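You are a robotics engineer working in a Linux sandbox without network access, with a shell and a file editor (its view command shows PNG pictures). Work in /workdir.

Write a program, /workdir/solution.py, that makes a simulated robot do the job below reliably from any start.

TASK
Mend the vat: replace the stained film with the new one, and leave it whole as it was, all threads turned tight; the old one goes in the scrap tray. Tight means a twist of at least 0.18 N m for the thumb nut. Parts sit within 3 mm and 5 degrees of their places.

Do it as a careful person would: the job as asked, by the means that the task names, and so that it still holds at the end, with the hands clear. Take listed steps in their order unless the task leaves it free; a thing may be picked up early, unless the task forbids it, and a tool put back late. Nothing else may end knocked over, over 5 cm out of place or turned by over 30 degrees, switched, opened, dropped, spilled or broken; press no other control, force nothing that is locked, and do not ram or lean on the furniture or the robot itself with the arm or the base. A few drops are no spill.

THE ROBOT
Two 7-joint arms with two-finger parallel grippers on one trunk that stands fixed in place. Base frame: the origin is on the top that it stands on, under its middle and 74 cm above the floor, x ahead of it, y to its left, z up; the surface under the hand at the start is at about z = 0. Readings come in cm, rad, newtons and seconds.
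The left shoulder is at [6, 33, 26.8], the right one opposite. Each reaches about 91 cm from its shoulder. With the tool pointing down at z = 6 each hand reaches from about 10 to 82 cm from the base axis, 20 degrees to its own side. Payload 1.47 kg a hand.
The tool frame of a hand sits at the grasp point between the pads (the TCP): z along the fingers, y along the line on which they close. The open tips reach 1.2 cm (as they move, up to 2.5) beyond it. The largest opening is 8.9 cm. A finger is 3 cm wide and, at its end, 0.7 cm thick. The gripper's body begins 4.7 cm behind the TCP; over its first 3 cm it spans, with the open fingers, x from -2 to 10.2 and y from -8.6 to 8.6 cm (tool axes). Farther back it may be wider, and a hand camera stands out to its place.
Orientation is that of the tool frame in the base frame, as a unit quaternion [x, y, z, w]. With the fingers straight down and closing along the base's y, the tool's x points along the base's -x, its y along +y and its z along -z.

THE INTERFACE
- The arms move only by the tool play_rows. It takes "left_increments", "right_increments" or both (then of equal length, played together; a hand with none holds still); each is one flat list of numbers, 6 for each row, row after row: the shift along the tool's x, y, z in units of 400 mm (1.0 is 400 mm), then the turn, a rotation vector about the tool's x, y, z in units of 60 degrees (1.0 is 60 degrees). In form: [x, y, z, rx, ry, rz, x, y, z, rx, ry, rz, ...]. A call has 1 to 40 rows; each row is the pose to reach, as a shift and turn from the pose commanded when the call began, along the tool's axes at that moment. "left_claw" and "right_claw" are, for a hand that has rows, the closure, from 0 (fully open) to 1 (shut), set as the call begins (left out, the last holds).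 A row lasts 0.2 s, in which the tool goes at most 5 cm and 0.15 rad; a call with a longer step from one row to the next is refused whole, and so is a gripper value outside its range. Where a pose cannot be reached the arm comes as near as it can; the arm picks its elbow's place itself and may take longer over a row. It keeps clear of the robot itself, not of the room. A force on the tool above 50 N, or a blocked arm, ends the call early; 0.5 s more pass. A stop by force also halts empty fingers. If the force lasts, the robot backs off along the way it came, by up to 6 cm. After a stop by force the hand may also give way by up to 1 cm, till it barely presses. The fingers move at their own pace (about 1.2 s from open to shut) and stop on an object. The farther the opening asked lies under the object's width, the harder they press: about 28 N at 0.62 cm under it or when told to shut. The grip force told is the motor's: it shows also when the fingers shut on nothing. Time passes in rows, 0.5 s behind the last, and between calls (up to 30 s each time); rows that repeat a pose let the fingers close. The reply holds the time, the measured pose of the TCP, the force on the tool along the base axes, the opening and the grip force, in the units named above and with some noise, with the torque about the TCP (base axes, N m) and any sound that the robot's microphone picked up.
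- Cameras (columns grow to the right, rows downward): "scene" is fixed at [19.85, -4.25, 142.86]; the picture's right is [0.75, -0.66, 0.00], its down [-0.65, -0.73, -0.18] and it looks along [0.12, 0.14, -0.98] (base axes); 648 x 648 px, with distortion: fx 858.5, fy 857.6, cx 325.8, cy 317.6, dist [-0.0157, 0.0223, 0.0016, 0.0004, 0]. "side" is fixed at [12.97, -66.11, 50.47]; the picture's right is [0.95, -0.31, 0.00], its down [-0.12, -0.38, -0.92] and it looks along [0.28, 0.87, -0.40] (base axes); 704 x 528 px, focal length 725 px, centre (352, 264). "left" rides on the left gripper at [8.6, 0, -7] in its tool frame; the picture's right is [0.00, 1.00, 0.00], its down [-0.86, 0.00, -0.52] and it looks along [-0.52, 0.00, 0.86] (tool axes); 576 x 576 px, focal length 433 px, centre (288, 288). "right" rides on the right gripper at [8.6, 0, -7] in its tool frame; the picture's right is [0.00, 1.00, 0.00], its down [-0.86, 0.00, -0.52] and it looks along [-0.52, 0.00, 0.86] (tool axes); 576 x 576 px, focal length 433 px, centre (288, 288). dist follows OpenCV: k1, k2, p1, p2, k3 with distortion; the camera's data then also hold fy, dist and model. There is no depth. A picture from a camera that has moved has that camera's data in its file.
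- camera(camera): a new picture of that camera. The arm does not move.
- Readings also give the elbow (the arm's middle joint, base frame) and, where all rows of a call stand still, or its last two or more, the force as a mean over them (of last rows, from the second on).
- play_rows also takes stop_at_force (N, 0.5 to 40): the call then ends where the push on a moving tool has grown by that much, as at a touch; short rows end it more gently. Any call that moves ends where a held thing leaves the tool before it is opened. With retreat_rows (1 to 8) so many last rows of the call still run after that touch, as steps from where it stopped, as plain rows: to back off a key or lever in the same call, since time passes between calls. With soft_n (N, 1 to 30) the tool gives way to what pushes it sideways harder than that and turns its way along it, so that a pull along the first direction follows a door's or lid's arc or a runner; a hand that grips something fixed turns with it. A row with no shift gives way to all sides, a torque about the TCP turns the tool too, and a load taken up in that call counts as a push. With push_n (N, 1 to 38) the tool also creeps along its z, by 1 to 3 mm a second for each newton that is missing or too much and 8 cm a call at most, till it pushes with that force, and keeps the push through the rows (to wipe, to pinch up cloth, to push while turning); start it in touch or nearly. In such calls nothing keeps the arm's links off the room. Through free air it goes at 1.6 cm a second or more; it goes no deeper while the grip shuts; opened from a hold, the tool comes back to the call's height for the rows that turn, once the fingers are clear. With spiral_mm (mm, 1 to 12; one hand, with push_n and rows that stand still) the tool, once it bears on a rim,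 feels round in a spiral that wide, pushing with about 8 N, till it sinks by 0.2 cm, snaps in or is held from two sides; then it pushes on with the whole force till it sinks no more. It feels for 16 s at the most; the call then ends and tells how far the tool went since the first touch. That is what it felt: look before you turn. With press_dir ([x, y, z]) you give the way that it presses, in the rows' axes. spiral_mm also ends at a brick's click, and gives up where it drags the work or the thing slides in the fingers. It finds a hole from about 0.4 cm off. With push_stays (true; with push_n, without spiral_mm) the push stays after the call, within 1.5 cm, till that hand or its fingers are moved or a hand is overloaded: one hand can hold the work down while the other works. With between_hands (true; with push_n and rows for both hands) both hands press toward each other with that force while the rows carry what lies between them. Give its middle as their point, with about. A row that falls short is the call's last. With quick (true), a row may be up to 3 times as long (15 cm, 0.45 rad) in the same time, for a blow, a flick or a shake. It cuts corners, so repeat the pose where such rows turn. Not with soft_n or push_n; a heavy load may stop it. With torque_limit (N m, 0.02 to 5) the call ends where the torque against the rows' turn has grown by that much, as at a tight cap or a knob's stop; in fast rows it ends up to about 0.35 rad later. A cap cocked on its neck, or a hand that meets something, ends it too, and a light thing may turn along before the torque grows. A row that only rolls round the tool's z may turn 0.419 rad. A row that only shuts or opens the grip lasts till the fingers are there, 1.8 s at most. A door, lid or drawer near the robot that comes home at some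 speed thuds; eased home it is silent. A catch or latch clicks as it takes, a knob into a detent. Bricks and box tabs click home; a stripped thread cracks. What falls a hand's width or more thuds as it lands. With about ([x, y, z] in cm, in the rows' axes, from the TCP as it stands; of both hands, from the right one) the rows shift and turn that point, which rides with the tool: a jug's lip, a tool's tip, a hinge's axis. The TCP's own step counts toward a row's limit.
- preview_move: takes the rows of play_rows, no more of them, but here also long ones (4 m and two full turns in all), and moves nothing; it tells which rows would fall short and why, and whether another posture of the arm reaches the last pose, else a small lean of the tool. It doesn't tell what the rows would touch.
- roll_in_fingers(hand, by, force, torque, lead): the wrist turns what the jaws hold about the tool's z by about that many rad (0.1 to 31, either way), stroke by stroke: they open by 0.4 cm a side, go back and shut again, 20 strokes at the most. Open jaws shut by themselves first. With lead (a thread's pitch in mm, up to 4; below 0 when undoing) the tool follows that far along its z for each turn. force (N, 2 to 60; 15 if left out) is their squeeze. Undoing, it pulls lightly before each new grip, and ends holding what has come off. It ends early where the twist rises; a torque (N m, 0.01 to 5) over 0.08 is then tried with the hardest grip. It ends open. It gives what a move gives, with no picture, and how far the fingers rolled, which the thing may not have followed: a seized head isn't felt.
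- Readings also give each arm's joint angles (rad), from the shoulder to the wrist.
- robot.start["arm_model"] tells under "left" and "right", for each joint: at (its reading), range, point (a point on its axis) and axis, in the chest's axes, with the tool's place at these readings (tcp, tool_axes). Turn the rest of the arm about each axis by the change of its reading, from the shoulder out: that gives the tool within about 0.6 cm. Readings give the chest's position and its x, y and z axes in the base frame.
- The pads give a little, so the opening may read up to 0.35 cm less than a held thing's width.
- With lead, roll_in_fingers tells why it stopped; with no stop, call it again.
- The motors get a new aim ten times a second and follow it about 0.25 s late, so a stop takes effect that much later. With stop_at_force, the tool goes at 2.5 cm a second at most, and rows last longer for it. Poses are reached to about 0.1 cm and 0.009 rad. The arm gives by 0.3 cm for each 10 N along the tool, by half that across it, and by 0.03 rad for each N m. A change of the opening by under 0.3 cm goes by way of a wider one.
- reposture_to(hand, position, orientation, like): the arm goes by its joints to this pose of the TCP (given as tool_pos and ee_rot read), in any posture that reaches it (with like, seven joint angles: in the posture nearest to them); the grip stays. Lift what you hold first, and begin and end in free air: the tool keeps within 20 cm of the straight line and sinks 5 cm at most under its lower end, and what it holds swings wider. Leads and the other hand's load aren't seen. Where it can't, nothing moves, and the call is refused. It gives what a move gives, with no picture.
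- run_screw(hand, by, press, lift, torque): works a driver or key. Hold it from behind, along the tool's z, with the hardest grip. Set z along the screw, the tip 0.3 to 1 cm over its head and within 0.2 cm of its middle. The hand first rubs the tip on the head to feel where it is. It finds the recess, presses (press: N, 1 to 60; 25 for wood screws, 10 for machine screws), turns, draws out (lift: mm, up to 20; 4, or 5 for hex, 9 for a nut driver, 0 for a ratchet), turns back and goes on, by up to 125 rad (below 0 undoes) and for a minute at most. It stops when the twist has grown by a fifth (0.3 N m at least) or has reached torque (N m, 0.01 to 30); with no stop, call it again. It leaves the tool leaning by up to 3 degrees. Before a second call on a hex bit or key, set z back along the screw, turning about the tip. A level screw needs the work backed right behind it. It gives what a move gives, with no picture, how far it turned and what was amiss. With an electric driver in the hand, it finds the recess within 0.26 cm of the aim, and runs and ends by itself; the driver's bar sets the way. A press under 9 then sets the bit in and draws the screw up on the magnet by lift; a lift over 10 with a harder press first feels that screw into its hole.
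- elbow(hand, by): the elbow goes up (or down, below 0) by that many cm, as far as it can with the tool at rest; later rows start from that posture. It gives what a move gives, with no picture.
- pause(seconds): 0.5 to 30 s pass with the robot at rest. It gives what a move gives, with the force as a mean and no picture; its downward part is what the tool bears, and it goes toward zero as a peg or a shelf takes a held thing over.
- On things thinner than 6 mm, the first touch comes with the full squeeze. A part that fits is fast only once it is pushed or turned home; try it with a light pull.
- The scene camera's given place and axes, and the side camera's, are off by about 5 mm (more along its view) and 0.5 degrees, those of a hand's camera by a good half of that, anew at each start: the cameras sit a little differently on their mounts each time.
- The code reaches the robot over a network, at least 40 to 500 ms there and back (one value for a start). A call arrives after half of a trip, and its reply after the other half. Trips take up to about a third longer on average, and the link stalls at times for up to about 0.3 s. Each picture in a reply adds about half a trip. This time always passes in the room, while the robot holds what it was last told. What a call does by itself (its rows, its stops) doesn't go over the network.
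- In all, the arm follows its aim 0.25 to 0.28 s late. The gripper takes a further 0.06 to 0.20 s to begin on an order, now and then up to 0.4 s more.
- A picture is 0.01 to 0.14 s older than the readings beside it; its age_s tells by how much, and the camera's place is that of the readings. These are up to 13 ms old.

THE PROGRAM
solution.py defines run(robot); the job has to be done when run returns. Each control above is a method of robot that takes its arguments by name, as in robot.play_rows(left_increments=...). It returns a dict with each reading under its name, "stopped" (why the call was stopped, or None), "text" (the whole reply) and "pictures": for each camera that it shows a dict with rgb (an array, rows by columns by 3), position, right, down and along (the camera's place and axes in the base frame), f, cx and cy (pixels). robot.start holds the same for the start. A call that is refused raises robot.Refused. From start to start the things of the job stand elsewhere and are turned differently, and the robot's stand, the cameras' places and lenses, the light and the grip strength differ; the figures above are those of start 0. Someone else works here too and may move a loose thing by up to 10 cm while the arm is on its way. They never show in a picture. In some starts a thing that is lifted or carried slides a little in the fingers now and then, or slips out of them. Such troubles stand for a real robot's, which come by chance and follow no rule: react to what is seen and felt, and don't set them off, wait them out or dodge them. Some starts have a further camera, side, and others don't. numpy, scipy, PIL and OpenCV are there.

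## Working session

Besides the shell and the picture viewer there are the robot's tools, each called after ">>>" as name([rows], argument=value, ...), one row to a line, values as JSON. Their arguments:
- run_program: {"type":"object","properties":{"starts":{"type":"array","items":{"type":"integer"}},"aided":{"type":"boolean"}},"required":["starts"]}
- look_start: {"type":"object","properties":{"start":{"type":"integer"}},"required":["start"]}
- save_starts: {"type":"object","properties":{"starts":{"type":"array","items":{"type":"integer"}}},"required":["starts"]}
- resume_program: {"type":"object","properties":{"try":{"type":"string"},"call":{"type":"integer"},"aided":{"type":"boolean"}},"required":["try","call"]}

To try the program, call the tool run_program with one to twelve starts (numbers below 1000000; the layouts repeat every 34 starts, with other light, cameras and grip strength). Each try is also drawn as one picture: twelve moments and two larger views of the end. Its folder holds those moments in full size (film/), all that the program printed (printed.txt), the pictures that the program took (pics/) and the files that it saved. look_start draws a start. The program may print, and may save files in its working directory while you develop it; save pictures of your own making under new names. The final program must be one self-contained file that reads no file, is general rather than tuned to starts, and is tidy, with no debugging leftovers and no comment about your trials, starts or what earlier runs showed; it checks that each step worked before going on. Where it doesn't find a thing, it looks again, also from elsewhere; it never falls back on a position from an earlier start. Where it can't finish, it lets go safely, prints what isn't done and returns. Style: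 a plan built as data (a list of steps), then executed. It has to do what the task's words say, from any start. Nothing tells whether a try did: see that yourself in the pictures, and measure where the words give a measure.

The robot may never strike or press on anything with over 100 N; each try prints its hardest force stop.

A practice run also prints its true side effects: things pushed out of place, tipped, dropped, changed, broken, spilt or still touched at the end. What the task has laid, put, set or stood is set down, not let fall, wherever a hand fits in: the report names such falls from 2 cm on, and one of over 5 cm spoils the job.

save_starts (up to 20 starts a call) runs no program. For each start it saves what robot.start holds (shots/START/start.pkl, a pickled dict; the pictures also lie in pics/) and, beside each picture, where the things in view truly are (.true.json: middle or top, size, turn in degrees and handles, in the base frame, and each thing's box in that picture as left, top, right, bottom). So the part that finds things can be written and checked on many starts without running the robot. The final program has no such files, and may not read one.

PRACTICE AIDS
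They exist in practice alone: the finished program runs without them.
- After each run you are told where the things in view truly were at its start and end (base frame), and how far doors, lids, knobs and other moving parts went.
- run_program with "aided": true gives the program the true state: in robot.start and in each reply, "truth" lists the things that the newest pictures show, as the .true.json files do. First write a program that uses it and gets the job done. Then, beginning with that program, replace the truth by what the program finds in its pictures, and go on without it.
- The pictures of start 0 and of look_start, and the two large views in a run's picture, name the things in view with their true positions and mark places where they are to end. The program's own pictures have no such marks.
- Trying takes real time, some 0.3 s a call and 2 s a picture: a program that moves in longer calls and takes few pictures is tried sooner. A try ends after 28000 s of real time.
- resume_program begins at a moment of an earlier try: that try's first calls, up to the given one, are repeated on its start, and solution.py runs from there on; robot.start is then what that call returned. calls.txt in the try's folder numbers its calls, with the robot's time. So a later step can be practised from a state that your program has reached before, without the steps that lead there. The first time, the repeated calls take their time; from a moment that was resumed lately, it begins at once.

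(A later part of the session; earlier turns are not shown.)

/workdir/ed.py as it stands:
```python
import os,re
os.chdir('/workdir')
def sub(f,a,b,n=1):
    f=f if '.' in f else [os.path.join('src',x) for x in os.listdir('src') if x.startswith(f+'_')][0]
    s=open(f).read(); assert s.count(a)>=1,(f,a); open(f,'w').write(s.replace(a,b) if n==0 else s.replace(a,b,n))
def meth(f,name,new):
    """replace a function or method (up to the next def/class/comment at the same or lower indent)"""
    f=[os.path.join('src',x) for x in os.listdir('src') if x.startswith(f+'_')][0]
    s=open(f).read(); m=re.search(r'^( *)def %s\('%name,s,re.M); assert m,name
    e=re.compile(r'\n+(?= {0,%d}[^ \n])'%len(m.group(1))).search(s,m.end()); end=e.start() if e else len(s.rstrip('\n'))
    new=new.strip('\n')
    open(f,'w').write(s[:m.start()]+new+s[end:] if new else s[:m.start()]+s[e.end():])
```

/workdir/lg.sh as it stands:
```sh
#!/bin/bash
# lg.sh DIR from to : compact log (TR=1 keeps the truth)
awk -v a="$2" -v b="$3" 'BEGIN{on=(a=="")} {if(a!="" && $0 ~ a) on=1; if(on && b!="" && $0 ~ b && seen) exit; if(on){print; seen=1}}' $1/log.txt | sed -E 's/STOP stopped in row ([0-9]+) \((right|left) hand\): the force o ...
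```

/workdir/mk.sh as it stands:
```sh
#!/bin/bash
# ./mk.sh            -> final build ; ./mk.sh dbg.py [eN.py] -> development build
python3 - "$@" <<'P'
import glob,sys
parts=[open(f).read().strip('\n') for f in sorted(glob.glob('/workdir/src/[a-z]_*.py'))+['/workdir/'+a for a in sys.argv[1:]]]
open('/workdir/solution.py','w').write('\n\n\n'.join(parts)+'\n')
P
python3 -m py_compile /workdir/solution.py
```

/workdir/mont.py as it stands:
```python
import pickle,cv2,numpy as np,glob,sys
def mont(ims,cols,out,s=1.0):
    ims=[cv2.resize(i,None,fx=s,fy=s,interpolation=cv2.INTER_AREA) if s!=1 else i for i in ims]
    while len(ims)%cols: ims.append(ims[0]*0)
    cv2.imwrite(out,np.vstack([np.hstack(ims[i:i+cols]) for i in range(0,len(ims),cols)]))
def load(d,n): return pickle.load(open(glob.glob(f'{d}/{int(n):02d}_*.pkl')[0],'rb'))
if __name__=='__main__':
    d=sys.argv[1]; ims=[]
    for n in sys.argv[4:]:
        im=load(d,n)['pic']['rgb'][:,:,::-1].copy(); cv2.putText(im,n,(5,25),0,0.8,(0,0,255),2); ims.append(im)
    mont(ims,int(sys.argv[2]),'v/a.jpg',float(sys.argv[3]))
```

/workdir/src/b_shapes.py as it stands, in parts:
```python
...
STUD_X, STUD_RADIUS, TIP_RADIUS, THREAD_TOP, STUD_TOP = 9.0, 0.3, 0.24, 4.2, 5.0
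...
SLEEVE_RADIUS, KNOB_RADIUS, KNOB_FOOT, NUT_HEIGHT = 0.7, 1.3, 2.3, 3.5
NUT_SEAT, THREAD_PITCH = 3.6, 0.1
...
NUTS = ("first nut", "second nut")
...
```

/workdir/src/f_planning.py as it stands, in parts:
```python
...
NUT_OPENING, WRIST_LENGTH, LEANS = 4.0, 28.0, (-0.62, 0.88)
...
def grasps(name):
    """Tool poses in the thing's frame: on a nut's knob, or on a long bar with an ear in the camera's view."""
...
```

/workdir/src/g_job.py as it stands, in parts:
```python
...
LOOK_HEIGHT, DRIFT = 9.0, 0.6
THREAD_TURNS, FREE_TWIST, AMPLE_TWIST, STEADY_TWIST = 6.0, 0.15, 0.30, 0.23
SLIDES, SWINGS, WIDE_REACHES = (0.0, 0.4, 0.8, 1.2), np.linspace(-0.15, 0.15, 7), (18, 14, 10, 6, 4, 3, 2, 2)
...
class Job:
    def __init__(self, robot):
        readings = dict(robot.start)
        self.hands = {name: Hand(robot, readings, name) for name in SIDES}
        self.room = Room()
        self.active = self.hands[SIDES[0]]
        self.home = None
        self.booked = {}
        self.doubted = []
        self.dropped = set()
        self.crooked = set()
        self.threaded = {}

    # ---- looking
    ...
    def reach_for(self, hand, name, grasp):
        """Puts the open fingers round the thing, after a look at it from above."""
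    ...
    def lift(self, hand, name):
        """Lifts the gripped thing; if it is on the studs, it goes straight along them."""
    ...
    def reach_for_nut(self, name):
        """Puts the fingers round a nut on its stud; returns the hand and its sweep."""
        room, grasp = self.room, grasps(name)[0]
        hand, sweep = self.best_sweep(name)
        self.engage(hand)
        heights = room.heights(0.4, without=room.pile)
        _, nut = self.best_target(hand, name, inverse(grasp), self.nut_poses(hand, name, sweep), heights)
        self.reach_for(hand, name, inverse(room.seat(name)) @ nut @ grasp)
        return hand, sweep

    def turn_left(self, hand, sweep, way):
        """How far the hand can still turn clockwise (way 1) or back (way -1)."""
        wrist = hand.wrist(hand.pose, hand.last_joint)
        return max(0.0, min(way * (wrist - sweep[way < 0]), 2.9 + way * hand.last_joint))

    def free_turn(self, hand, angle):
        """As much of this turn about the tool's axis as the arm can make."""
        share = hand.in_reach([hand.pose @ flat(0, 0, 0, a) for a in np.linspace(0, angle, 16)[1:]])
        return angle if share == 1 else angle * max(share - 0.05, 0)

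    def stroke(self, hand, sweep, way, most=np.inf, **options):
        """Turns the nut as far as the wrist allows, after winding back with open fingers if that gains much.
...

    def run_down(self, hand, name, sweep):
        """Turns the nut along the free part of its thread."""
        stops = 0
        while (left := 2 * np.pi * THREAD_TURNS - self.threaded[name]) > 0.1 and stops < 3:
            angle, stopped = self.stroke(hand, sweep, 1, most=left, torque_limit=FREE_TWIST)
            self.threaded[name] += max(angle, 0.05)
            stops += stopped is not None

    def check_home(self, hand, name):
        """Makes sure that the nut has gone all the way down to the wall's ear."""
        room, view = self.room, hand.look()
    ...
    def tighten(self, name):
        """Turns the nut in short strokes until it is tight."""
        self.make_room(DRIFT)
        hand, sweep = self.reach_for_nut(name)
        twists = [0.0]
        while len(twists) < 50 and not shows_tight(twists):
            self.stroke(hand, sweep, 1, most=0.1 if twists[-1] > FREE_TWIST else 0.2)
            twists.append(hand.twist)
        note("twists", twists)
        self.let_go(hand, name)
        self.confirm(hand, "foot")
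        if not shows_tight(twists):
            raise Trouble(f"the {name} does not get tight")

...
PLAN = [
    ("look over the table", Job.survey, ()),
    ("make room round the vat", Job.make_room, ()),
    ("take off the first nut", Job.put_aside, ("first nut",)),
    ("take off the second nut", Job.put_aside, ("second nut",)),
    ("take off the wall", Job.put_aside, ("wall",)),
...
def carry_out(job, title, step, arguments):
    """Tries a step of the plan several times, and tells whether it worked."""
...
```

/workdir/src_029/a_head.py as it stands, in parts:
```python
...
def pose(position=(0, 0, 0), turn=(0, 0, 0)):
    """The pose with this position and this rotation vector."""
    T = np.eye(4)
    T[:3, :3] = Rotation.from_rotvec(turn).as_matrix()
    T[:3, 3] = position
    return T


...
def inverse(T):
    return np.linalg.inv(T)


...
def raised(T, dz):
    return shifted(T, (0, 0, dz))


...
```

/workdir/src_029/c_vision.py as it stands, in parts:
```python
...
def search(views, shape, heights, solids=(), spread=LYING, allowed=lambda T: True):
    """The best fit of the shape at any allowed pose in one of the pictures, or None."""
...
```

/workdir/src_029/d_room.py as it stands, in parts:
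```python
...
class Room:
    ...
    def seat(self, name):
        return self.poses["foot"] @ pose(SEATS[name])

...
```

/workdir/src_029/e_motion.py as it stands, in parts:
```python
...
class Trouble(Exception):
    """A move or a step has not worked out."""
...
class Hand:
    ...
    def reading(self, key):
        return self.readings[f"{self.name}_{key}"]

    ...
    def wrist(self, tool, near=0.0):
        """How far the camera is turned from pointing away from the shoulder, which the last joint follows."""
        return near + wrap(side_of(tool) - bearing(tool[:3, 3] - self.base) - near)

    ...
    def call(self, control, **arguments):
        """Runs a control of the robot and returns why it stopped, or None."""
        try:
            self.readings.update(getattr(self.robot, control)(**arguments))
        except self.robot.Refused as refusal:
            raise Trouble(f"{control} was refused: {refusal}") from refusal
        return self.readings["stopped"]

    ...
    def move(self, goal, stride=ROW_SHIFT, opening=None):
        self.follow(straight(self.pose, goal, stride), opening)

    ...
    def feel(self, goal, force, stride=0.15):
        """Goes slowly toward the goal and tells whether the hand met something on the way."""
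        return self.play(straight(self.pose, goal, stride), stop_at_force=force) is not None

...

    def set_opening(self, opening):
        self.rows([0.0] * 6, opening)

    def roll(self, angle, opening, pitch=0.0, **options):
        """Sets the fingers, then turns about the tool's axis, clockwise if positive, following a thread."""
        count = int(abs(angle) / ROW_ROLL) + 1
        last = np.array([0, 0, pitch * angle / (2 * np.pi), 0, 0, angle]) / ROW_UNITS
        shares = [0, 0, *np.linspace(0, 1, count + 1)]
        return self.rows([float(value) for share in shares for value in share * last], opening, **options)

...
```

```bash
cd /workdir && for s in 116 117; do echo == $s; ./lg.sh runs/030_start$s "STEP take off the second nut" "STEP take off the wall" | sed -E 's/ J \[.*\]//' | cut -c1-130 | grep -v "claw=0.55\|^sweep\|pic\|search" | awk '/force=3.0/{on=1} on' | head -24; done
```

```text
== 116
237.7 r play5 force=3.0 p [27.66,-26.09,9.09] psi 124.87 tilt 0.3 F [-1.1,-0.8,-0.5] T [-0.02,0.0,-0.03] op 2.61/22 TOUCH r3
238.7 r play2  p [27.64,-26.06,9.1] psi 124.82 tilt 0.6 F [0.8,-5.2,-0.4] T [-0.19,-0.01,0.0] op 2.61/22
247.5 r play14 claw=0.81 p [27.6,-26.0,9.21] psi 115.73 tilt 0.1 F [0.1,-1.3,0.7] T [-0.01,0.0,0.0] op 2.66/28
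249.4 r play5 force=3.0 p [27.54,-25.98,9.59] psi 115.58 tilt 0.1 F [0.6,0.9,-1.2] T [0.02,0.0,0.02] op 2.66/27 TOUCH r5
250.4 r play2  p [27.63,-26.01,9.25] psi 115.58 tilt 0.1 F [-1.5,-1.1,-0.3] T [-0.02,0.07,-0.01] op 2.66/27
258.3 r play14 claw=0.81 p [27.91,-26.09,9.41] psi 114.40 tilt 0.8 F [5.3,-1.4,0.9] T [-0.08,-0.12,-0.49] op 2.58/27
259.4 r play5 force=3.0 p [27.84,-26.08,9.43] psi 114.50 tilt 0.7 F [0.5,-0.5,0.2] T [-0.02,-0.03,-0.07] op 2.58/27 TOUCH r3
260.4 r play2  p [27.84,-26.09,9.43] psi 114.65 tilt 0.6 F [2.2,-3.4,0.2] T [-0.08,-0.12,-0.23] op 2.58/27
268.4 r play14 claw=0.81 p [27.82,-26.08,9.56] psi 115.32 tilt 0.7 F [1.8,-0.8,2.4] T [0.0,-0.09,-0.29] op 2.58/22
269.2 r play5 force=3.0 p [27.82,-26.08,9.56] psi 115.48 tilt 0.6 F [3.2,-2.8,1.1] T [-0.03,0.04,-0.17] op 2.58/26 TOUCH r1
270.2 r play2  p [27.82,-26.08,9.56] psi 115.48 tilt 0.6 F [4.3,-3.2,0.7] T [-0.05,-0.03,-0.12] op 2.58/27
278.6 r play14 claw=0.81 p [27.96,-25.99,9.79] psi 114.66 tilt 0.7 F [3.6,-2.3,3.5] T [-0.09,-0.15,-0.26] op 2.57/21
279.6 r play5 force=3.0 p [27.93,-26.0,9.79] psi 114.66 tilt 0.8 F [4.2,1.5,-1.1] T [-0.03,0.05,-0.2] op 2.57/27 TOUCH r2
280.6 r play2  p [27.77,-26.06,9.85] psi 114.91 tilt 0.4 F [1.7,1.9,-0.5] T [0.09,-0.11,0.0] op 2.57/26
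288.5 r play14 claw=0.81 p [27.81,-25.97,9.9] psi 114.65 tilt 0.5 F [0.2,-0.3,2.5] T [0.02,0.02,-0.01] op 2.58/27
290.1 r play5 force=3.0 p [27.71,-25.93,10.41] psi 114.40 tilt 0.5 F [-0.5,0.1,-0.8] T [0.0,-0.04,-0.01] op 2.58/27
291.1 r play2 force=9.0 p [27.72,-26.04,11.07] psi 114.40 tilt 0.4 F [-0.1,0.4,0.5] T [-0.02,0.0,0.04] op 2.58/27
held second nut <27.77 -26.10 5.34 y114.4 t1.0> m0.89 n132 c0.85 (-0.03 0.02 1.01 | -0.06 -0.55 0.00)
sight foot <30.83 -17.57 0.00 y69.1 t0.0> m0.27 n621 c0.75
TROUBLE the foot has moved
294.4 r play2 force=15.0 p [27.85,-26.05,12.07] psi 114.40 tilt 0.5 F [0.3,0.1,-0.7] T [0.02,0.02,0.04] op 2.58/27
297.9 r play13  p [33.85,-13.72,16.93] psi 34.30 tilt 0.2 F [0.1,0.2,-0.6] T [-0.01,0.0,-0.03] op 2.58/27
sight foot <29.17 -17.21 0.00 y81.7 t0.0> m0.91 n968 c0.96
300.6 r play7  p [40.14,-27.01,9.67] psi -0.23 tilt 0.7 F [0.8,-1.0,-0.6] T [-0.02,0.03,0.02] op 2.58/27
== 117
270.5 r play5 force=3.0 p [18.76,-13.48,9.34] psi 155.76 tilt 0.6 F [0.5,-1.2,-0.5] T [-0.02,-0.02,0.01] op 2.68/24 TOUCH r5
271.6 r play2  p [18.72,-13.49,9.03] psi 156.10 tilt 0.4 F [0.3,0.3,-0.5] T [0.01,-0.03,0.0] op 2.68/24
279.9 r play14 claw=0.81 p [18.84,-13.48,9.05] psi 147.37 tilt 0.5 F [3.2,-2.0,-0.3] T [-0.06,-0.13,-0.01] op 2.66/27
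282.1 r play5 force=3.0 p [18.87,-13.45,9.57] psi 147.01 tilt 0.3 F [0.8,-3.4,0.5] T [-0.14,-0.04,-0.01] op 2.66/27 TOUCH r5
283.2 r play2  p [18.8,-13.45,9.12] psi 147.01 tilt 0.5 F [2.3,-3.8,-0.5] T [-0.16,-0.07,0.02] op 2.66/27
291.8 r play14 claw=0.81 p [19.05,-13.34,9.27] psi 144.98 tilt 0.9 F [4.9,0.5,1.0] T [-0.1,-0.06,-0.56] op 2.66/27
293.0 r play5 force=3.0 p [18.95,-13.38,9.27] psi 145.09 tilt 0.8 F [-0.1,0.3,0.3] T [0.03,-0.02,-0.34] op 2.66/27 TOUCH r2
294.0 r play2  p [18.94,-13.37,9.28] psi 145.09 tilt 0.9 F [-0.8,-0.9,0.8] T [0.11,-0.08,-0.26] op 2.66/27
302.2 r play14 claw=0.81 p [18.84,-13.37,9.4] psi 147.73 tilt 0.5 F [-4.6,2.7,0.8] T [0.1,0.16,0.02] op 2.61/27
303.7 r play5 force=3.0 p [18.87,-13.42,9.43] psi 147.84 tilt 0.6 F [-0.6,0.5,-0.7] T [0.02,-0.01,0.0] op 2.61/27 TOUCH r4
304.7 r play2  p [18.88,-13.42,9.45] psi 147.70 tilt 0.6 F [-1.1,0.3,0.0] T [0.06,0.02,-0.01] op 2.61/27
312.9 r play14 claw=0.81 p [18.94,-13.35,9.5] psi 146.03 tilt 0.7 F [-0.1,0.1,-0.4] T [0.0,-0.06,0.0] op 2.60/22
314.0 r play5 force=3.0 p [18.92,-13.35,9.56] psi 145.81 tilt 0.7 F [0.2,-0.4,-0.4] T [-0.03,0.0,0.0] op 2.60/22 TOUCH r2
315.0 r play2  p [18.96,-13.41,9.57] psi 145.81 tilt 0.8 F [0.9,1.0,-0.9] T [0.12,-0.02,0.0] op 2.60/22
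323.2 r play14 claw=0.81 p [18.94,-13.43,9.53] psi 146.65 tilt 0.7 F [0.6,-4.2,2.5] T [-0.15,0.01,0.01] op 2.61/27
324.5 r play5 force=3.0 p [18.92,-13.41,9.54] psi 146.90 tilt 0.8 F [0.7,-3.7,-0.2] T [-0.12,-0.07,-0.01] op 2.61/27 TOUCH r3
325.6 r play2  p [18.92,-13.39,9.54] psi 146.28 tilt 0.9 F [1.2,-6.0,2.1] T [-0.32,-0.01,-0.04] op 2.61/27
334.3 r play14 claw=0.81 p [18.83,-13.33,9.63] psi 145.92 tilt 0.6 F [0.0,-0.1,-0.9] T [-0.03,0.0,-0.01] op 2.62/22
TROUBLE the second nut does not come off its stud
335.5 r play1 claw=0.56 p [18.85,-13.36,9.63] psi 145.92 tilt 0.5 F [-0.7,-0.7,-1.1] T [-0.01,0.03,0.02] op 3.89/0
337.2 r play5 force=15.0 p [18.76,-13.54,11.98] psi 145.92 tilt 0.5 F [-0.5,-1.4,-0.4] T [0.01,0.02,-0.02] op 3.89/0
sight foot <21.99 -5.21 0.00 y69.2 t0.0> m0.45 n727 c0.83
TROUBLE the foot has moved
345.3 r play1 claw=0.41 p [18.88,-13.43,17.31] psi 56.72 tilt 0.1 F [0.6,0.2,-0.4] T [0.0,0.02,0.03] op 5.32/0
```

```bash
cd /workdir && python3 mont.py runs/030_start110 3 0.8 12 13 15 16 18 19 && ./lg.sh runs/030_start110 "STEP take off the first nut" "STEP take off the second" | grep -n "pic\|TROUBLE" | tr '\n' ' '; ./lg.sh runs/030_start110 "STEP take off the first nut" "STEP take off the second" | sed -n '71,76p;98,104p' | cut -c1-250
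```

```text
5:[pic 12 right] 51:TROUBLE the first nut does not come off its stud 56:[pic 13 right] 59:TROUBLE the foot has moved 63:[pic 14 right] 67:[pic 15 right] 75:TROUBLE the fingers are not on the nut 81:[pic 16 right] 84:TROUBLE the foot has moved 88:[pic 17 right] 93:[pic 18 right] 104:TROUBLE the fingers are not on the nut 109:[pic 19 right] 112:TROUBLE the foot has moved 116:[pic 20 right] 121:[pic 21 right] 144:[pic 22 right] 148:[pic 23 right] 154:[pic 24 right] 288.7 r play19 force=4.0 p [20.93,-1.18,8.71] psi 64.17 tilt 0.3 F [-0.7,-0.5,0.7] T [0.05,0.01,0.03] op 3.96/0 J [0.8,0.4,0.1,-0.1]
289.9 r play2  p [21.24,-1.54,8.26] psi 63.76 tilt 0.3 F [0.3,0.7,-0.1] T [0.06,-0.01,0.0] op 3.96/0 J [0.8,0.4,0.1,-0.1]
293.2 r play11 claw=0.55 p [21.24,-1.62,8.25] psi -102.09 tilt 0.4 F [0.2,0.0,0.4] T [-0.03,0.04,0.01] op 3.96/0 J [0.4,0.7,0.2,2.7]
298.3 r play17 claw=0.81 p [21.31,-1.83,8.28] psi -138.16 tilt 0.5 F [-0.6,-7.5,3.7] T [-0.13,-0.11,-0.13] op 1.95/7 J [1.0,0.1,0.0,-2.8]
TROUBLE the fingers are not on the nut
300.1 r play1 claw=0.63 p [21.31,-1.85,8.27] psi -138.16 tilt 0.3 F [0.2,-0.3,-1.0] T [-0.01,0.0,-0.01] op 3.20/0 J [1.0,0.2,0.0,-2.8]
335.2 r play2  p [23.1,-0.36,8.29] psi 62.42 tilt 0.1 F [0.0,-0.6,0.2] T [0.03,0.01,-0.06] op 3.95/0 J [0.5,0.6,0.1,-0.1]
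336.5 r play2  p [23.11,-0.07,8.47] psi 62.52 tilt 0.4 F [-0.8,0.3,0.6] T [0.0,0.0,0.03] op 3.95/0 J [0.5,0.6,0.1,-0.1]
337.7 r play2  p [23.01,-0.24,8.32] psi 61.85 tilt 0.2 F [0.2,0.2,0.5] T [-0.01,0.0,-0.04] op 3.95/0 J [0.5,0.6,0.1,-0.1]
338.9 r play2  p [23.05,-0.21,8.25] psi 62.67 tilt 0.1 F [-0.1,-0.5,-0.1] T [-0.01,-0.04,0.0] op 3.95/0 J [0.5,0.6,0.1,-0.1]
342.3 r play11 claw=0.55 p [23.12,-0.19,8.3] psi -103.49 tilt 0.4 F [0.0,0.0,-0.8] T [-0.06,-0.02,0.04] op 3.95/0 J [0.3,0.8,0.1,2.8]
347.5 r play17 claw=0.81 p [22.96,-0.2,8.36] psi -155.18 tilt 0.4 F [0.2,0.3,-0.9] T [-0.02,0.02,0.01] op 1.73/0 J [0.7,0.4,0.0,-2.5] STOP stopped in row 17 (right hand): the held thing left the tool; the commanded pose is now the
TROUBLE the fingers are not on the nut
```

View /workdir/v/a.jpg

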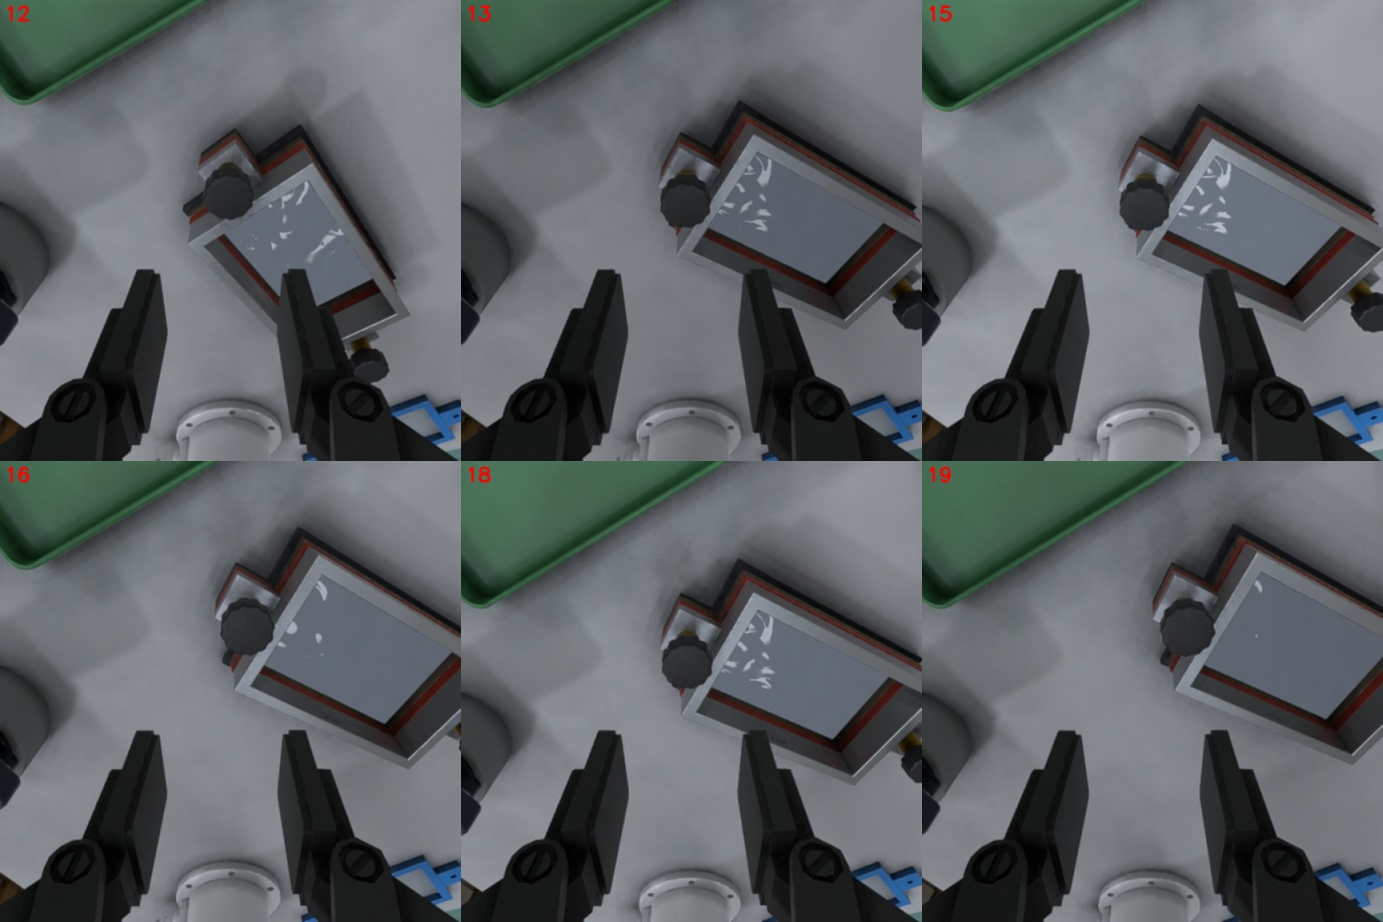

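```bash
cd /workdir && cat > t23.py <<'EOF'
import glob,re,numpy as np
pat=re.compile(r'\s*([\d.]+) (\w) (\w+?)(\d+) (.*?) p \[(.*?)\] psi (\S+) tilt (\S+) F \[(.*?)\] T \[(.*?)\] op (\S+)')
def P(l):
    m=pat.match(l)
    return m and dict(opt=m.group(5),p=np.array(m.group(6).split(','),float),F=np.array(m.group(9).split(','),float),T=np.array(m.group(10).split(','),float),stop='STOP' in l,row=re.search(r'in row (\d+)',l),l=l)
n=0;ok=[]
for d in sorted(glob.glob('runs/02[0-9]_start*')+glob.glob('runs/03*_start*')):
    try: L=open(d+'/log.txt').read().split('\n')
    except: continue
    first=False
    for i,l in enumerate(L):
        if l.startswith('STEP take off the') and 'nut' in l: first=True; z0=None
        a=P(l)
        if a and first and z0 is None and 'claw=0.81' in a['opt']: z0=P(L[i-1])['p'][2] if P(L[i-1]) else a['p'][2]
        if a and first and a['opt'].strip()=='force=3.0':
            first=False; b=P(L[i-1]); n+=1
            if a['stop']:
                rest=[]
                for k in L[i+1:]:
                    if k.startswith(('STEP','TROUBLE','held')): break
                    c=P(k)
                    if c and 'claw=0.81' in c['opt']: rest.append('T%.2f'%c['T'][2])
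                    if c and c['opt'].strip()=='force=3.0': rest.append('%s%.2f'%('x' if c['stop'] else 'ok',c['p'][2]-b['p'][2]))
                print(d[5:],'rose %.2f'%(a['p'][2]-b['p'][2]),'r',a['row'].group(1),'z %.2f'%(b['p'][2]-z0),b['F'],a['F'],' '.join(rest), re.search(r'changed.*?;',a['l']).group(0)[:40])
            else: ok.append((a['p'][2]-b['p'][2],b['p'][2]-z0,np.hypot(*b['F'][:2]),a['F'][2]))
print(n,len(ok)); print(np.percentile(ok,[0,5,50,95,100],axis=0).round(2))
EOF
python3 t23.py
```

```text
020_start0 rose 0.16 r 3 z 0.64 [-0.2 -1.1  0.7] [-0.3  0.   0. ] T-0.03 x0.15 T0.01 ok0.60 changed by as much as was asked;
020_start1 rose 0.27 r 5 z 0.61 [-2.7 -1.9  2.4] [-0.4 -0.8 -0.6] T0.02 T0.00 ok0.58 changed by as much as was asked;
020_start10 rose 0.22 r 4 z 0.57 [ 1.7 -3.2 -0.3] [-0.7 -0.8 -1. ] T0.00 ok0.47 changed by as much as was asked;
020_start4 rose 0.36 r 5 z 0.62 [ 2.  -4.5  0.6] [-0.6 -0.1 -0.4] T0.00 ok0.51 changed by as much as was asked;
024_start2 rose 0.13 r 4 z 0.65 [-1.3 -2.8  1. ] [-0.2 -0.2 -0.6] T0.01 ok0.63 changed by as much as was asked;
024_start2 rose 0.00 r 2 z 0.67 [ 1.3 -1.9  1.8] [ 0.5 -1.2  1.9] T0.04 T0.01 ok0.66 changed by as much as was asked;
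025_start1 rose 0.22 r 4 z 0.62 [ 0.4 -1.5  1.2] [ 0.5 -0.4 -0.1] T-0.04 ok0.52 changed by as much as was asked;
025_start3 rose 0.14 r 3 z 0.54 [-0.8 -3.9  1.9] [-0.1  0.2 -0.1] T-0.02 ok0.52 changed by as much as was asked;
026_start9 rose 0.21 r 5 z 0.56 [-4.  -4.7  4. ] [-0.3 -2.4 -0.4] T0.00 T0.00 ok0.55 changed by as much as was asked;
028_start1 rose 0.08 r 3 z 0.66 [ 0.4 -0.4  0.2] [ 0.1  0.  -0.8] T0.04 ok0.61 changed by as much as was asked;
028_start12 rose 0.44 r 5 z 0.61 [-2.3 -1.2  0.6] [-1.6 -0.8 -0.3] T0.01 ok0.48 changed by as much as was asked;
029_start106 rose 0.25 r 5 z 0.62 [ 3.8 -2.5  0. ] [-0.2 -1.1  0.3] T0.00 ok0.48 changed by as much as was asked;
029_start110 rose 0.22 r 5 z 0.60 [1.7 0.1 2.9] [ 0.4 -0.9 -0.6] T0.00 ok0.67 changed by as much as was asked;
030_start110 rose 0.41 r 5 z 0.60 [-3.4  1.2  0.7] [-1.3  1.  -0.7] T-0.35 x0.04 T-0.29 x0.19 T-0.35 x0.28 T-0.46 x0.38 T-0.49 x0.52 T-0.38 changed by as much as was asked;
030_start116 rose -0.01 r 3 z 0.66 [ 0.2 -6.2  4.5] [-1.1 -0.8 -0.5] T0.00 x0.49 T-0.49 x0.33 T-0.29 x0.46 T-0.26 x0.69 T-0.01 ok1.31 changed by as much as was asked;
030_start117 rose 0.34 r 5 z 0.63 [ 0.1 -0.3  0.7] [ 0.5 -1.2 -0.5] T-0.01 x0.57 T-0.56 x0.27 T0.02 x0.43 T0.00 x0.56 T0.01 x0.54 T-0.01 changed by as much as was asked;
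030_start120 rose 0.17 r 3 z 0.58 [ 1.8 -0.7 -0.6] [-0.1 -0.8  0.6] T0.01 T-0.04 ok0.39 changed by as much as was asked;
115 98
[[ 0.3   0.5   0.1  -1.7 ]
 [ 0.39  0.55  0.19 -1.32]
 [ 0.49  0.62  1.01 -0.35]
 [ 0.56  0.74  4.41  0.4 ]
 [ 0.58  0.78  6.24  0.6 ]]
```

```bash
cd /workdir && cat > e16.py <<'EOF'
def run(robot):
    job = Job(robot)
    for step in PLAN[:2]: carry_out(job, *step)
    for name in NUTS:
        hand, sweep = job.reach_for_nut(name)
        turned = 0.0
        for turns in (3, 5.6, 5.8, 6.0, 6.2, 6.4, 6.8):
            needed = 2 * np.pi * turns
            while turned < needed - 0.05:
                angle, stopped = job.stroke(hand, sweep, -1, most=needed - turned)
                turned += angle
            start = hand.pose
            st = hand.feel(raised(start, 1.0), 9.0, stride=0.2)
            out = []
            for k in range(2):
                hand.call("pause", seconds=0.6); out.append((hand.reading("ft_force"), hand.reading("torque")))
            print(name, '%.2f' % (turned / 2 / np.pi), st, '%.2f' % (hand.pose[2, 3] - start[2, 3]), out[0][0], out[1][0], out[1][1], flush=True)
            if not st and out[1][0][2] > -1.2 and turns > 5:
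                hand.grip = inverse(grasps(name)[0]); job.lift(hand, name); break
            hand.move(start, stride=0.3)
        carry_out(job, "aside", Job.put_aside, (name,))
EOF
./mk.sh dbg.py e16.py
```

```text
(no output)
```

>>> run_program(starts=[110,116,117])

```text
start 110: the program ran to its end; ended at 382 s after 198 calls; force stops 0; side effects: none; picture: runs/031_start110/film.png
truly, at the start (base frame, cm): vat foot middle [26.0, -16.6, 2.5], turned -125.0 degrees; new film middle [22.4, -42.1, 0.5], turned 10.0 degrees; seal frame middle [26.0, -16.6, 2.2], turned -125.0 degrees; vat wall middle [26.0, -16.6, 4.0], turned -125.0 degrees; thumb nut middle [31.1, -9.2, 5.3], turned -125.0 degrees; thumb nut middle [20.9, -24.0, 5.3], turned -125.0 degrees; stained film middle [26.0, -16.6, 1.4], turned -125.0 degrees; scrap tray top [24.6, 14.5, 0.4], turned 0.0 degrees; vat leaflet middle [50.4, -12.6, 13.3], turned -93.0 degrees; scrap tray middle [24.6, 14.5, 1.3], turned 0.0 degrees; radar scanner middle [29.4, -54.5, 0.8], turned -93.0 degrees; life raft middle [23.1, -55.5, 1.1], turned -92.0 degrees; deckhouse middle [37.1, -63.0, 1.7], turned -91.0 degrees; crane jib middle [29.7, -62.7, 1.2], turned -92.0 degrees
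truly, at the end (base frame, cm): vat foot middle [23.1, -10.3, 2.5], turned -78.0 degrees; new film middle [22.4, -42.1, 0.5], turned 10.0 degrees; seal frame middle [23.0, -10.3, 2.3], turned -78.0 degrees; vat wall middle [23.0, -10.3, 4.0], turned -78.0 degrees; thumb nut middle [32.0, -1.0, 1.8], turned -129.0 degrees; thumb nut middle [34.0, -26.0, 1.8], turned 178.0 degrees; stained film middle [23.1, -10.3, 1.4], turned -78.0 degrees; scrap tray top [24.6, 14.5, 0.4], turned 0.0 degrees; vat leaflet middle [50.4, -12.6, 13.3], turned -93.0 degrees; charcoal cartridge middle [26.8, 58.0, 2.9], turned -90.0 degrees; vent cap middle [18.3, 52.0, 1.3], turned -90.0 degrees; radar scanner middle [29.4, -54.5, 0.8], turned -93.0 degrees; life raft middle [23.1, -55.5, 1.1], turned -92.0 degrees; filter chassis middle [16.8, 73.0, 1.1], turned -90.0 degrees; towing post middle [15.6, -55.5, 1.4], turned -86.0 degrees; filter leaflet middle [46.7, 73.0, 13.3], turned -90.0 degrees
first nut 3.00 False 0.84 [0.0, 0.7, -7.7] [0.3, 0.0, -7.1] [0.18, -0.02, 0.0]
first nut 5.60 False 0.83 [1.1, -2.5, -7.8] [0.4, -2.1, -7.0] [-0.03, -0.02, -0.01]
first nut 5.80 False 0.80 [-0.7, -0.3, -6.1] [0.6, -0.4, -7.1] [0.06, 0.06, 0.01]
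first nut 6.00 False 0.84 [1.0, -2.4, -7.0] [0.1, -2.3, -6.6] [-0.06, -0.06, -0.01]
first nut 6.20 False 1.01 [-0.6, 0.1, -0.6] [-0.3, -0.5, -0.2] [-0.01, 0.04, -0.02]
second nut 3.00 False 0.85 [-0.8, 0.2, -6.1] [-0.3, 0.7, -6.6] [0.03, 0.01, 0.01]
second nut 5.60 False 0.88 [-0.9, 1.5, -7.4] [-0.4, 2.0, -7.0] [-0.21, 0.11, -0.02]
second nut 5.80 False 0.84 [0.0, 0.2, -6.1] [1.0, 0.9, -6.4] [-0.1, -0.08, -0.01]
second nut 6.00 False 1.02 [-0.3, 2.1, -5.9] [0.5, 1.4, -6.8] [-0.02, 0.05, 0.0]
second nut 6.20 False 1.00 [0.2, 0.6, -0.1] [0.5, 0.1, 0.5] [-0.03, 0.03, 0.01]

start 116: the program ran to its end; ended at 307 s after 181 calls; force stops 0; side effects: none; picture: runs/031_start116/film.png
truly, at the start (base frame, cm): vat foot middle [31.1, -17.7, 2.5], turned -113.0 degrees; new film middle [25.8, -33.1, 0.5], turned -19.0 degrees; seal frame middle [31.1, -17.7, 2.2], turned -113.0 degrees; vat wall middle [31.1, -17.7, 4.0], turned -113.0 degrees; thumb nut middle [34.5, -9.4, 5.3], turned -113.0 degrees; thumb nut middle [27.6, -26.0, 5.3], turned -113.0 degrees; stained film middle [31.1, -17.7, 1.4], turned -113.0 degrees; scrap tray top [34.6, 9.5, 0.4], turned 0.0 degrees; vat leaflet middle [59.2, -24.5, 13.3], turned -99.0 degrees; scrap tray middle [34.6, 9.5, 1.3], turned 0.0 degrees; radar scanner middle [39.4, -59.5, 0.8], turned -93.0 degrees; life raft middle [33.1, -60.5, 1.1], turned -92.0 degrees; towing post middle [25.6, -60.5, 1.4], turned -86.0 degrees
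truly, at the end (base frame, cm): vat foot middle [30.9, -17.7, 2.5], turned -112.0 degrees; new film middle [25.8, -33.1, 0.5], turned -19.0 degrees; seal frame middle [30.9, -17.7, 2.3], turned -112.0 degrees; vat wall middle [30.9, -17.7, 4.0], turned -112.0 degrees; thumb nut middle [42.8, -5.0, 1.8], turned -86.0 degrees; thumb nut middle [39.0, -27.1, 1.8], turned -170.0 degrees; stained film middle [30.9, -17.7, 1.4], turned -112.0 degrees; scrap tray top [34.6, 9.5, 0.4], turned 0.0 degrees; vat leaflet middle [59.2, -24.5, 13.3], turned -99.0 degrees; vent cap middle [28.3, 47.0, 1.3], turned -90.0 degrees; radar scanner middle [39.4, -59.5, 0.8], turned -93.0 degrees; life raft middle [33.1, -60.5, 1.1], turned -92.0 degrees; towing post middle [25.6, -60.5, 1.4], turned -86.0 degrees; scrap tray middle [34.6, 9.5, 1.3], turned 0.0 degrees; smoke stack middle [33.1, -67.5, 2.0], turned -81.0 degrees; filter leaflet middle [56.6, 68.0, 13.3], turned -90.0 degrees
first nut 3.00 False 0.89 [-1.1, -2.5, -7.7] [-0.7, -2.4, -6.4] [0.04, -0.14, 0.02]
first nut 5.60 False 0.78 [-0.6, -0.5, -6.0] [-0.8, 0.0, -5.9] [0.0, -0.03, 0.0]
first nut 5.80 False 0.83 [-0.5, -1.9, -6.8] [-1.8, -2.8, -6.9] [0.05, -0.19, -0.04]
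first nut 6.00 False 0.88 [-0.6, -2.4, -7.9] [0.0, -0.3, -5.8] [0.13, -0.01, -0.01]
first nut 6.20 False 0.92 [-0.9, -1.0, -0.2] [-0.1, 0.2, 0.3] [-0.02, 0.02, -0.02]
second nut 3.00 False 0.75 [1.1, 1.5, -6.2] [0.1, 1.1, -5.7] [-0.03, -0.07, 0.01]
second nut 5.60 False 1.13 [-0.9, -2.4, -4.5] [-0.5, -1.7, -4.3] [-0.12, 0.1, -0.03]
second nut 5.80 False 0.78 [0.3, 1.3, -6.9] [-0.2, 1.6, -7.0] [-0.21, 0.07, -0.01]
second nut 6.00 False 0.82 [0.5, 0.8, -6.8] [0.3, 1.4, -6.2] [0.03, 0.0, -0.02]
second nut 6.20 False 0.97 [-0.3, 0.0, 1.0] [-0.2, -0.5, -0.9] [-0.01, 0.02, -0.01]

start 117: the program ran to its end; ended at 344 s after 195 calls; force stops 0; side effects: none; picture: runs/031_start117/film.png
truly, at the start (base frame, cm): vat foot middle [18.3, -15.2, 2.5], turned -112.0 degrees; new film middle [23.8, -28.8, 0.5], turned 27.0 degrees; seal frame middle [18.3, -15.2, 2.2], turned -112.0 degrees; vat wall middle [18.3, -15.2, 4.0], turned -112.0 degrees; thumb nut middle [21.7, -6.8, 5.3], turned -112.0 degrees; thumb nut middle [14.9, -23.5, 5.3], turned -112.0 degrees; stained film middle [18.3, -15.2, 1.4], turned -112.0 degrees; scrap tray top [34.6, 24.5, 0.4], turned 0.0 degrees; vat leaflet middle [55.2, -11.8, 13.3], turned -86.0 degrees; radar scanner middle [39.4, -44.5, 0.8], turned -93.0 degrees; life raft middle [33.1, -45.5, 1.1], turned -92.0 degrees; scrap tray middle [34.6, 24.5, 1.3], turned 0.0 degrees; smoke stack middle [33.1, -52.5, 2.0], turned -81.0 degrees; deckhouse middle [47.1, -53.0, 1.7], turned -91.0 degrees; towing post middle [25.6, -45.5, 1.4], turned -86.0 degrees; crane jib middle [39.7, -52.7, 1.2], turned -92.0 degrees
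truly, at the end (base frame, cm): vat foot middle [22.4, -5.8, 2.5], turned -111.0 degrees; new film middle [23.8, -28.8, 0.5], turned 27.0 degrees; seal frame middle [22.4, -5.8, 2.3], turned -111.0 degrees; vat wall middle [22.4, -5.8, 4.0], turned -111.0 degrees; thumb nut middle [27.0, 10.1, 1.8], turned -87.0 degrees; thumb nut middle [32.0, -14.9, 1.8], turned -159.0 degrees; stained film middle [22.4, -5.8, 1.4], turned -111.0 degrees; scrap tray top [34.6, 24.5, 0.4], turned 0.0 degrees; vat leaflet middle [55.2, -11.8, 13.3], turned -86.0 degrees; vent cap middle [28.3, 62.0, 1.3], turned -90.0 degrees; life raft middle [33.1, -45.5, 1.1], turned -92.0 degrees; radar scanner middle [39.4, -44.5, 0.8], turned -93.0 degrees; towing post middle [25.6, -45.5, 1.4], turned -86.0 degrees; charcoal cartridge middle [36.8, 68.0, 2.9], turned -90.0 degrees; scrap tray middle [34.6, 24.5, 1.3], turned 0.0 degrees; deckhouse middle [47.1, -53.0, 1.7], turned -91.0 degrees
first nut 3.00 False 0.77 [0.0, -0.9, -7.6] [-1.4, -1.2, -6.9] [0.31, -0.12, -0.02]
first nut 5.60 False 0.80 [0.3, 1.6, -6.0] [0.7, 1.0, -6.3] [0.22, -0.05, 0.02]
first nut 5.80 False 0.70 [0.2, -0.7, -8.2] [0.6, 0.0, -5.6] [0.04, -0.03, 0.02]
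first nut 6.00 False 0.76 [-0.4, -1.0, -7.1] [-0.8, -1.7, -5.9] [0.03, 0.04, 0.01]
first nut 6.20 False 0.93 [0.0, 0.9, -0.8] [1.1, 0.1, -0.2] [0.0, -0.01, -0.01]
second nut 3.00 False 0.79 [0.8, 1.4, -6.2] [0.0, 1.3, -6.4] [0.01, 0.06, -0.03]
second nut 5.60 False 0.99 [-1.4, -1.9, -5.3] [0.2, -2.2, -5.6] [-0.16, 0.16, 0.0]
second nut 5.80 False 0.85 [1.7, 1.7, -7.0] [0.5, 1.9, -7.4] [-0.07, -0.09, -0.01]
second nut 6.00 False 1.06 [1.3, 1.7, -6.0] [0.1, 2.6, -5.5] [0.04, 0.06, 0.01]
second nut 6.20 False 0.82 [0.3, 0.3, 0.6] [0.0, -0.3, -0.4] [0.02, -0.01, -0.02]
```

```bash
cd /workdir && cat > p32.py <<'EOF'
from ed import *
sub('g','        self.threaded = {}\n','        self.threaded = dict.fromkeys(NUTS, THREAD)\n')
sub('g','THREAD_TURNS, FREE_TWIST, AMPLE_TWIST, STEADY_TWIST = 6.0, 0.15, 0.30, 0.23','THREAD, OVERRUN = 2 * np.pi * (THREAD_TOP - NUT_SEAT) / THREAD_PITCH, 2.2\nFREE_TWIST, AMPLE_TWIST, STEADY_TWIST = 0.15, 0.30, 0.23')
sub('g','''        self.reach_for(hand, name, inverse(room.seat(name)) @ nut @ grasp)''','''        rise = (THREAD_TOP - NUT_SEAT) * np.clip(1 - self.threaded[name] / THREAD, 0, 1)
        self.reach_for(hand, name, inverse(room.seat(name)) @ raised(nut, rise) @ grasp)''')
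meth('g','stroke','''
    def stroke(self, hand, name, sweep, way, most, **options):
        """Turns the nut as far as the wrist allows, after winding back with open fingers if that gains much.
        Tells whether the stroke was stopped."""
        back = self.turn_left(hand, sweep, -way)
        if self.turn_left(hand, sweep, way) < min(back, most):
            if hand.roll(self.free_turn(hand, -way * back), NUT_OPENING):
                raise Trouble("the hand was stopped while it turned back")
        angle, before = min(most, self.turn_left(hand, sweep, way)), hand.wrist(hand.pose, hand.last_joint)
        stopped = hand.roll(self.free_turn(hand, way * max(angle, 0.05)), 2 * KNOB_RADIUS - 0.9, THREAD_PITCH, **options)
        if abs(hand.opening - 2 * KNOB_RADIUS) > 0.4:
            raise Trouble("the fingers are not on the nut")
        self.threaded[name] += before - hand.wrist(hand.pose, hand.last_joint)
        return stopped is not None
''')
meth('g','unscrew','''
    def comes_off(self, hand):
        """Lifts the nut clear of its stud; if the vat's weight hangs on it, lowers it again."""
        start = hand.pose
        if not hand.feel(raised(start, STUD_TOP - THREAD_TOP + 0.2), 12.0, stride=0.2) and hand.weight() < 2.5:
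            return True
        hand.move(start, stride=0.3)
        return False

    def unscrew(self, name):
        """Turns the nut off its stud and lifts it; returns the hand that holds it."""
        hand, sweep = self.reach_for_nut(name)
        for _ in range(80):
            if self.stroke(hand, name, sweep, -1, max(self.threaded[name] + OVERRUN, 0)):
                break
            if self.threaded[name] < 0.2 - OVERRUN:
                if self.comes_off(hand):
                    hand.grip = inverse(grasps(name)[0])
                    self.lift(hand, name)
                    return hand
                self.threaded[name] = 1.0
        raise Trouble(f"the {name} does not come off its stud")
''')
meth('g','run_down','''
    def run_down(self, hand, name, sweep):
        """Turns the nut along the free part of its thread."""
        stops = 0
        for _ in range(80):
            left = THREAD - self.threaded[name]
            if left < 0.1 or stops == 3:
                return
            stops += self.stroke(hand, name, sweep, 1, left, torque_limit=FREE_TWIST)
''')
sub('g','self.stroke(hand, sweep, 1, most=0.1 if twists[-1] > FREE_TWIST else 0.2)','self.stroke(hand, name, sweep, 1, 0.1 if twists[-1] > FREE_TWIST else 0.2)')
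sub('e','''    def set_opening(self, opening):''','''    def weight(self):
        """The downward force that the hand bears at rest."""
        self.call("pause", seconds=0.6)
        return -self.reading("ft_force")[2]

    def set_opening(self, opening):''')
EOF
python3 p32.py; grep -n "THREAD_TURNS" src/*.py; ./lg.sh runs/030_start106 "STEP make room" "STEP take off" | sed -E 's/ J \[.*\]//' | cut -c1-150 | grep -B12 -A3 "did not arrive"; ./lg.sh runs/030_start114 "STEP look at the scrap" "STEP put on the new" | grep -v "play" | cut -c1-150
```

```text
mount right [-0.161,-0.041,0.438] [-0.002,0.002,0.001] <21.11 -10.18 -0.03 y67.1 t0.0> [0.964,0.919,0.925,0.92,0.932]
75.7 r play18 claw=0.75 p [25.69,-10.12,14.63] psi 67.32 tilt 0.1 F [-0.2,-0.8,-0.3] T [0.0,-0.04,0.02] op 2.23/0
[pic 10 right]
sight foot <21.12 -10.22 0.00 y67.1 t0.0> m0.94 n1336 c0.97
78.0 r play2  p [25.76,-10.16,11.7] psi 66.90 tilt 0.1 F [0.4,-0.7,1.2] T [-0.01,-0.03,0.02] op 2.23/0
82.8 r play20 force=4.0 p [25.68,-10.3,5.78] psi 66.90 tilt 0.1 F [-0.3,0.3,-0.4] T [-0.03,0.02,0.01] op 2.23/0
84.0 r play2  p [25.68,-10.1,5.67] psi 67.41 tilt 0.4 F [-0.2,1.0,-0.5] T [0.01,0.02,-0.01] op 2.23/0
85.1 r play2  p [25.64,-10.24,5.56] psi 66.90 tilt 0.1 F [-0.3,-0.3,0.9] T [-0.06,-0.02,-0.05] op 2.23/0
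86.5 r play1 claw=1.0 p [25.67,-10.25,5.56] psi 66.90 tilt 0.2 F [1.2,-0.7,1.2] T [0.02,-0.03,0.01] op 0.80/27
88.8 r play4  p [25.64,-10.24,6.62] psi 66.90 tilt 0.4 F [-0.1,0.3,-10.4] T [-0.02,-0.43,0.03] op 0.80/28
91.9 r play13 force=15.0 p [23.46,-6.08,7.17] psi 89.11 tilt 1.0 F [2.1,2.4,1.5] T [-0.03,-0.06,-0.14] op 0.80/27 TOUCH r12
94.7 r play10  p [23.47,-5.97,6.8] psi 89.11 tilt 1.2 F [-6.7,-8.3,30.6] T [-0.21,0.17,-0.26] op 0.80/27
TROUBLE the right hand did not arrive: it fell short
97.0 r play1 claw=0.74 p [23.46,-5.98,6.81] psi 89.03 tilt 1.1 F [0.2,0.4,-0.3] T [0.03,-0.01,-0.01] op 2.29/0
100.0 r play11 force=15.0 p [23.43,-6.22,10.78] psi 89.52 tilt 0.8 F [0.0,-0.4,0.5] T [0.01,-0.02,-0.04] op 2.29/0
move to <18.12 -7.22 0.00 y97.1 t0.0>
STEP look at the scrap tray
[pic 26 right]
sight tray <34.65 14.39 -0.00 y-0.4 t0.0> m0.77 n232 c1.00
STEP lay the stained film in the scrap tray
[pic 27 right]
sight foot <23.56 -9.41 0.00 y128.6 t0.0> m0.96 n742 c0.98
[pic 28 right]
held stained film <23.51 -9.34 8.07 y127.9 t1.0> m0.89 n232 c0.98 (0.07 -0.05 -0.05 | -0.83 -0.37 0.60)
sight foot <23.52 -9.42 0.00 y128.3 t0.0> m0.89 n162 c0.80
search <23.56 -9.40 0.00 y128.6 t0.0> m0.88 n189 c0.69
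[pic 29 right]
held stained film <34.56 15.30 5.31 y-0.5 t0.3> m0.88 n237 c0.96 (-0.08 0.04 -0.03 | -0.25 -0.06 0.05)
sight tray <34.13 14.40 -0.00 y-0.1 t0.0> m0.62 n77 c0.99
search <32.47 14.45 -0.00 y0.4 t0.0> m0.76 n67 c0.99
TROUBLE the tray has moved
[pic 30 right]
sight tray <32.40 14.19 -0.00 y-0.6 t0.0> m0.72 n92 c0.54
search <34.72 14.17 -0.00 y179.3 t0.0> m0.73 n103 c0.76
[pic 31 right]
held stained film <34.73 15.14 5.34 y-0.6 t0.4> m0.89 n238 c0.97 (0.02 -0.01 0.00 | -0.24 -0.03 0.02)
sight tray <34.13 14.35 -0.00 y0.3 t0.0> m0.46 n69 c0.99
search <41.72 14.51 -0.00 y0.3 t0.0> m0.69 n49 c0.92
TROUBLE the tray has moved
[pic 32 right]
sight tray <41.83 14.20 -0.00 y-0.6 t0.0> m0.16 n95 c0.53
search <34.60 15.15 -0.00 y-0.7 t0.0> m0.81 n59 c0.96
booked {stained film <28.00 32.00 0.00 y0.0 t0.0>}
[pic 33 right]
held stained film <28.02 31.92 4.02 y0.1 t0.2> m0.90 n237 c0.95 (0.05 -0.00 -0.04 | -0.18 0.11 -0.03)
[pic 34 right]
sight stained film <27.90 32.00 0.00 y-0.4 t0.0> m0.95 n436 c0.99
[pic 35 right]
sight stained film <27.89 32.01 0.00 y-0.4 t0.0> m0.96 n436 c0.99
[pic 36 right]
held stained film <27.86 31.92 3.12 y-0.7 t1.5> m0.85 n207 c0.98 (0.02 0.04 -0.10 | -1.43 -0.56 0.30)
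[pic 37 right]
held stained film <34.61 16.18 5.28 y-1.0 t0.2> m0.86 n211 c0.97 (0.00 -0.06 0.02 | 0.04 0.04 -0.00)
sight tray <34.20 15.51 -0.00 y-0.4 t0.0> m0.51 n48 c0.49
search <38.03 14.60 -0.00 y-0.7 t0.0> m0.89 n48 c0.95
TROUBLE the tray has moved
[pic 38 right]
sight tray <38.81 14.19 -0.00 y-0.3 t0.0> m0.37 n100 c0.57
search <34.65 15.10 -0.00 y-0.7 t0.0> m0.81 n75 c0.93
[pic 39 right]
held stained film <34.60 16.07 5.28 y-0.8 t0.3> m0.88 n214 c0.97 (0.01 0.04 0.02 | 0.20 0.12 0.06)
sight tray <34.17 15.18 -0.00 y-0.3 t0.0> m0.36 n73 c0.52
search <34.19 14.64 -0.00 y-0.7 t0.0> m0.88 n47 c0.99
[pic 40 right]
sight stained film <34.19 15.58 0.40 y-0.9 t0.0> m0.92 n437 c0.99
```

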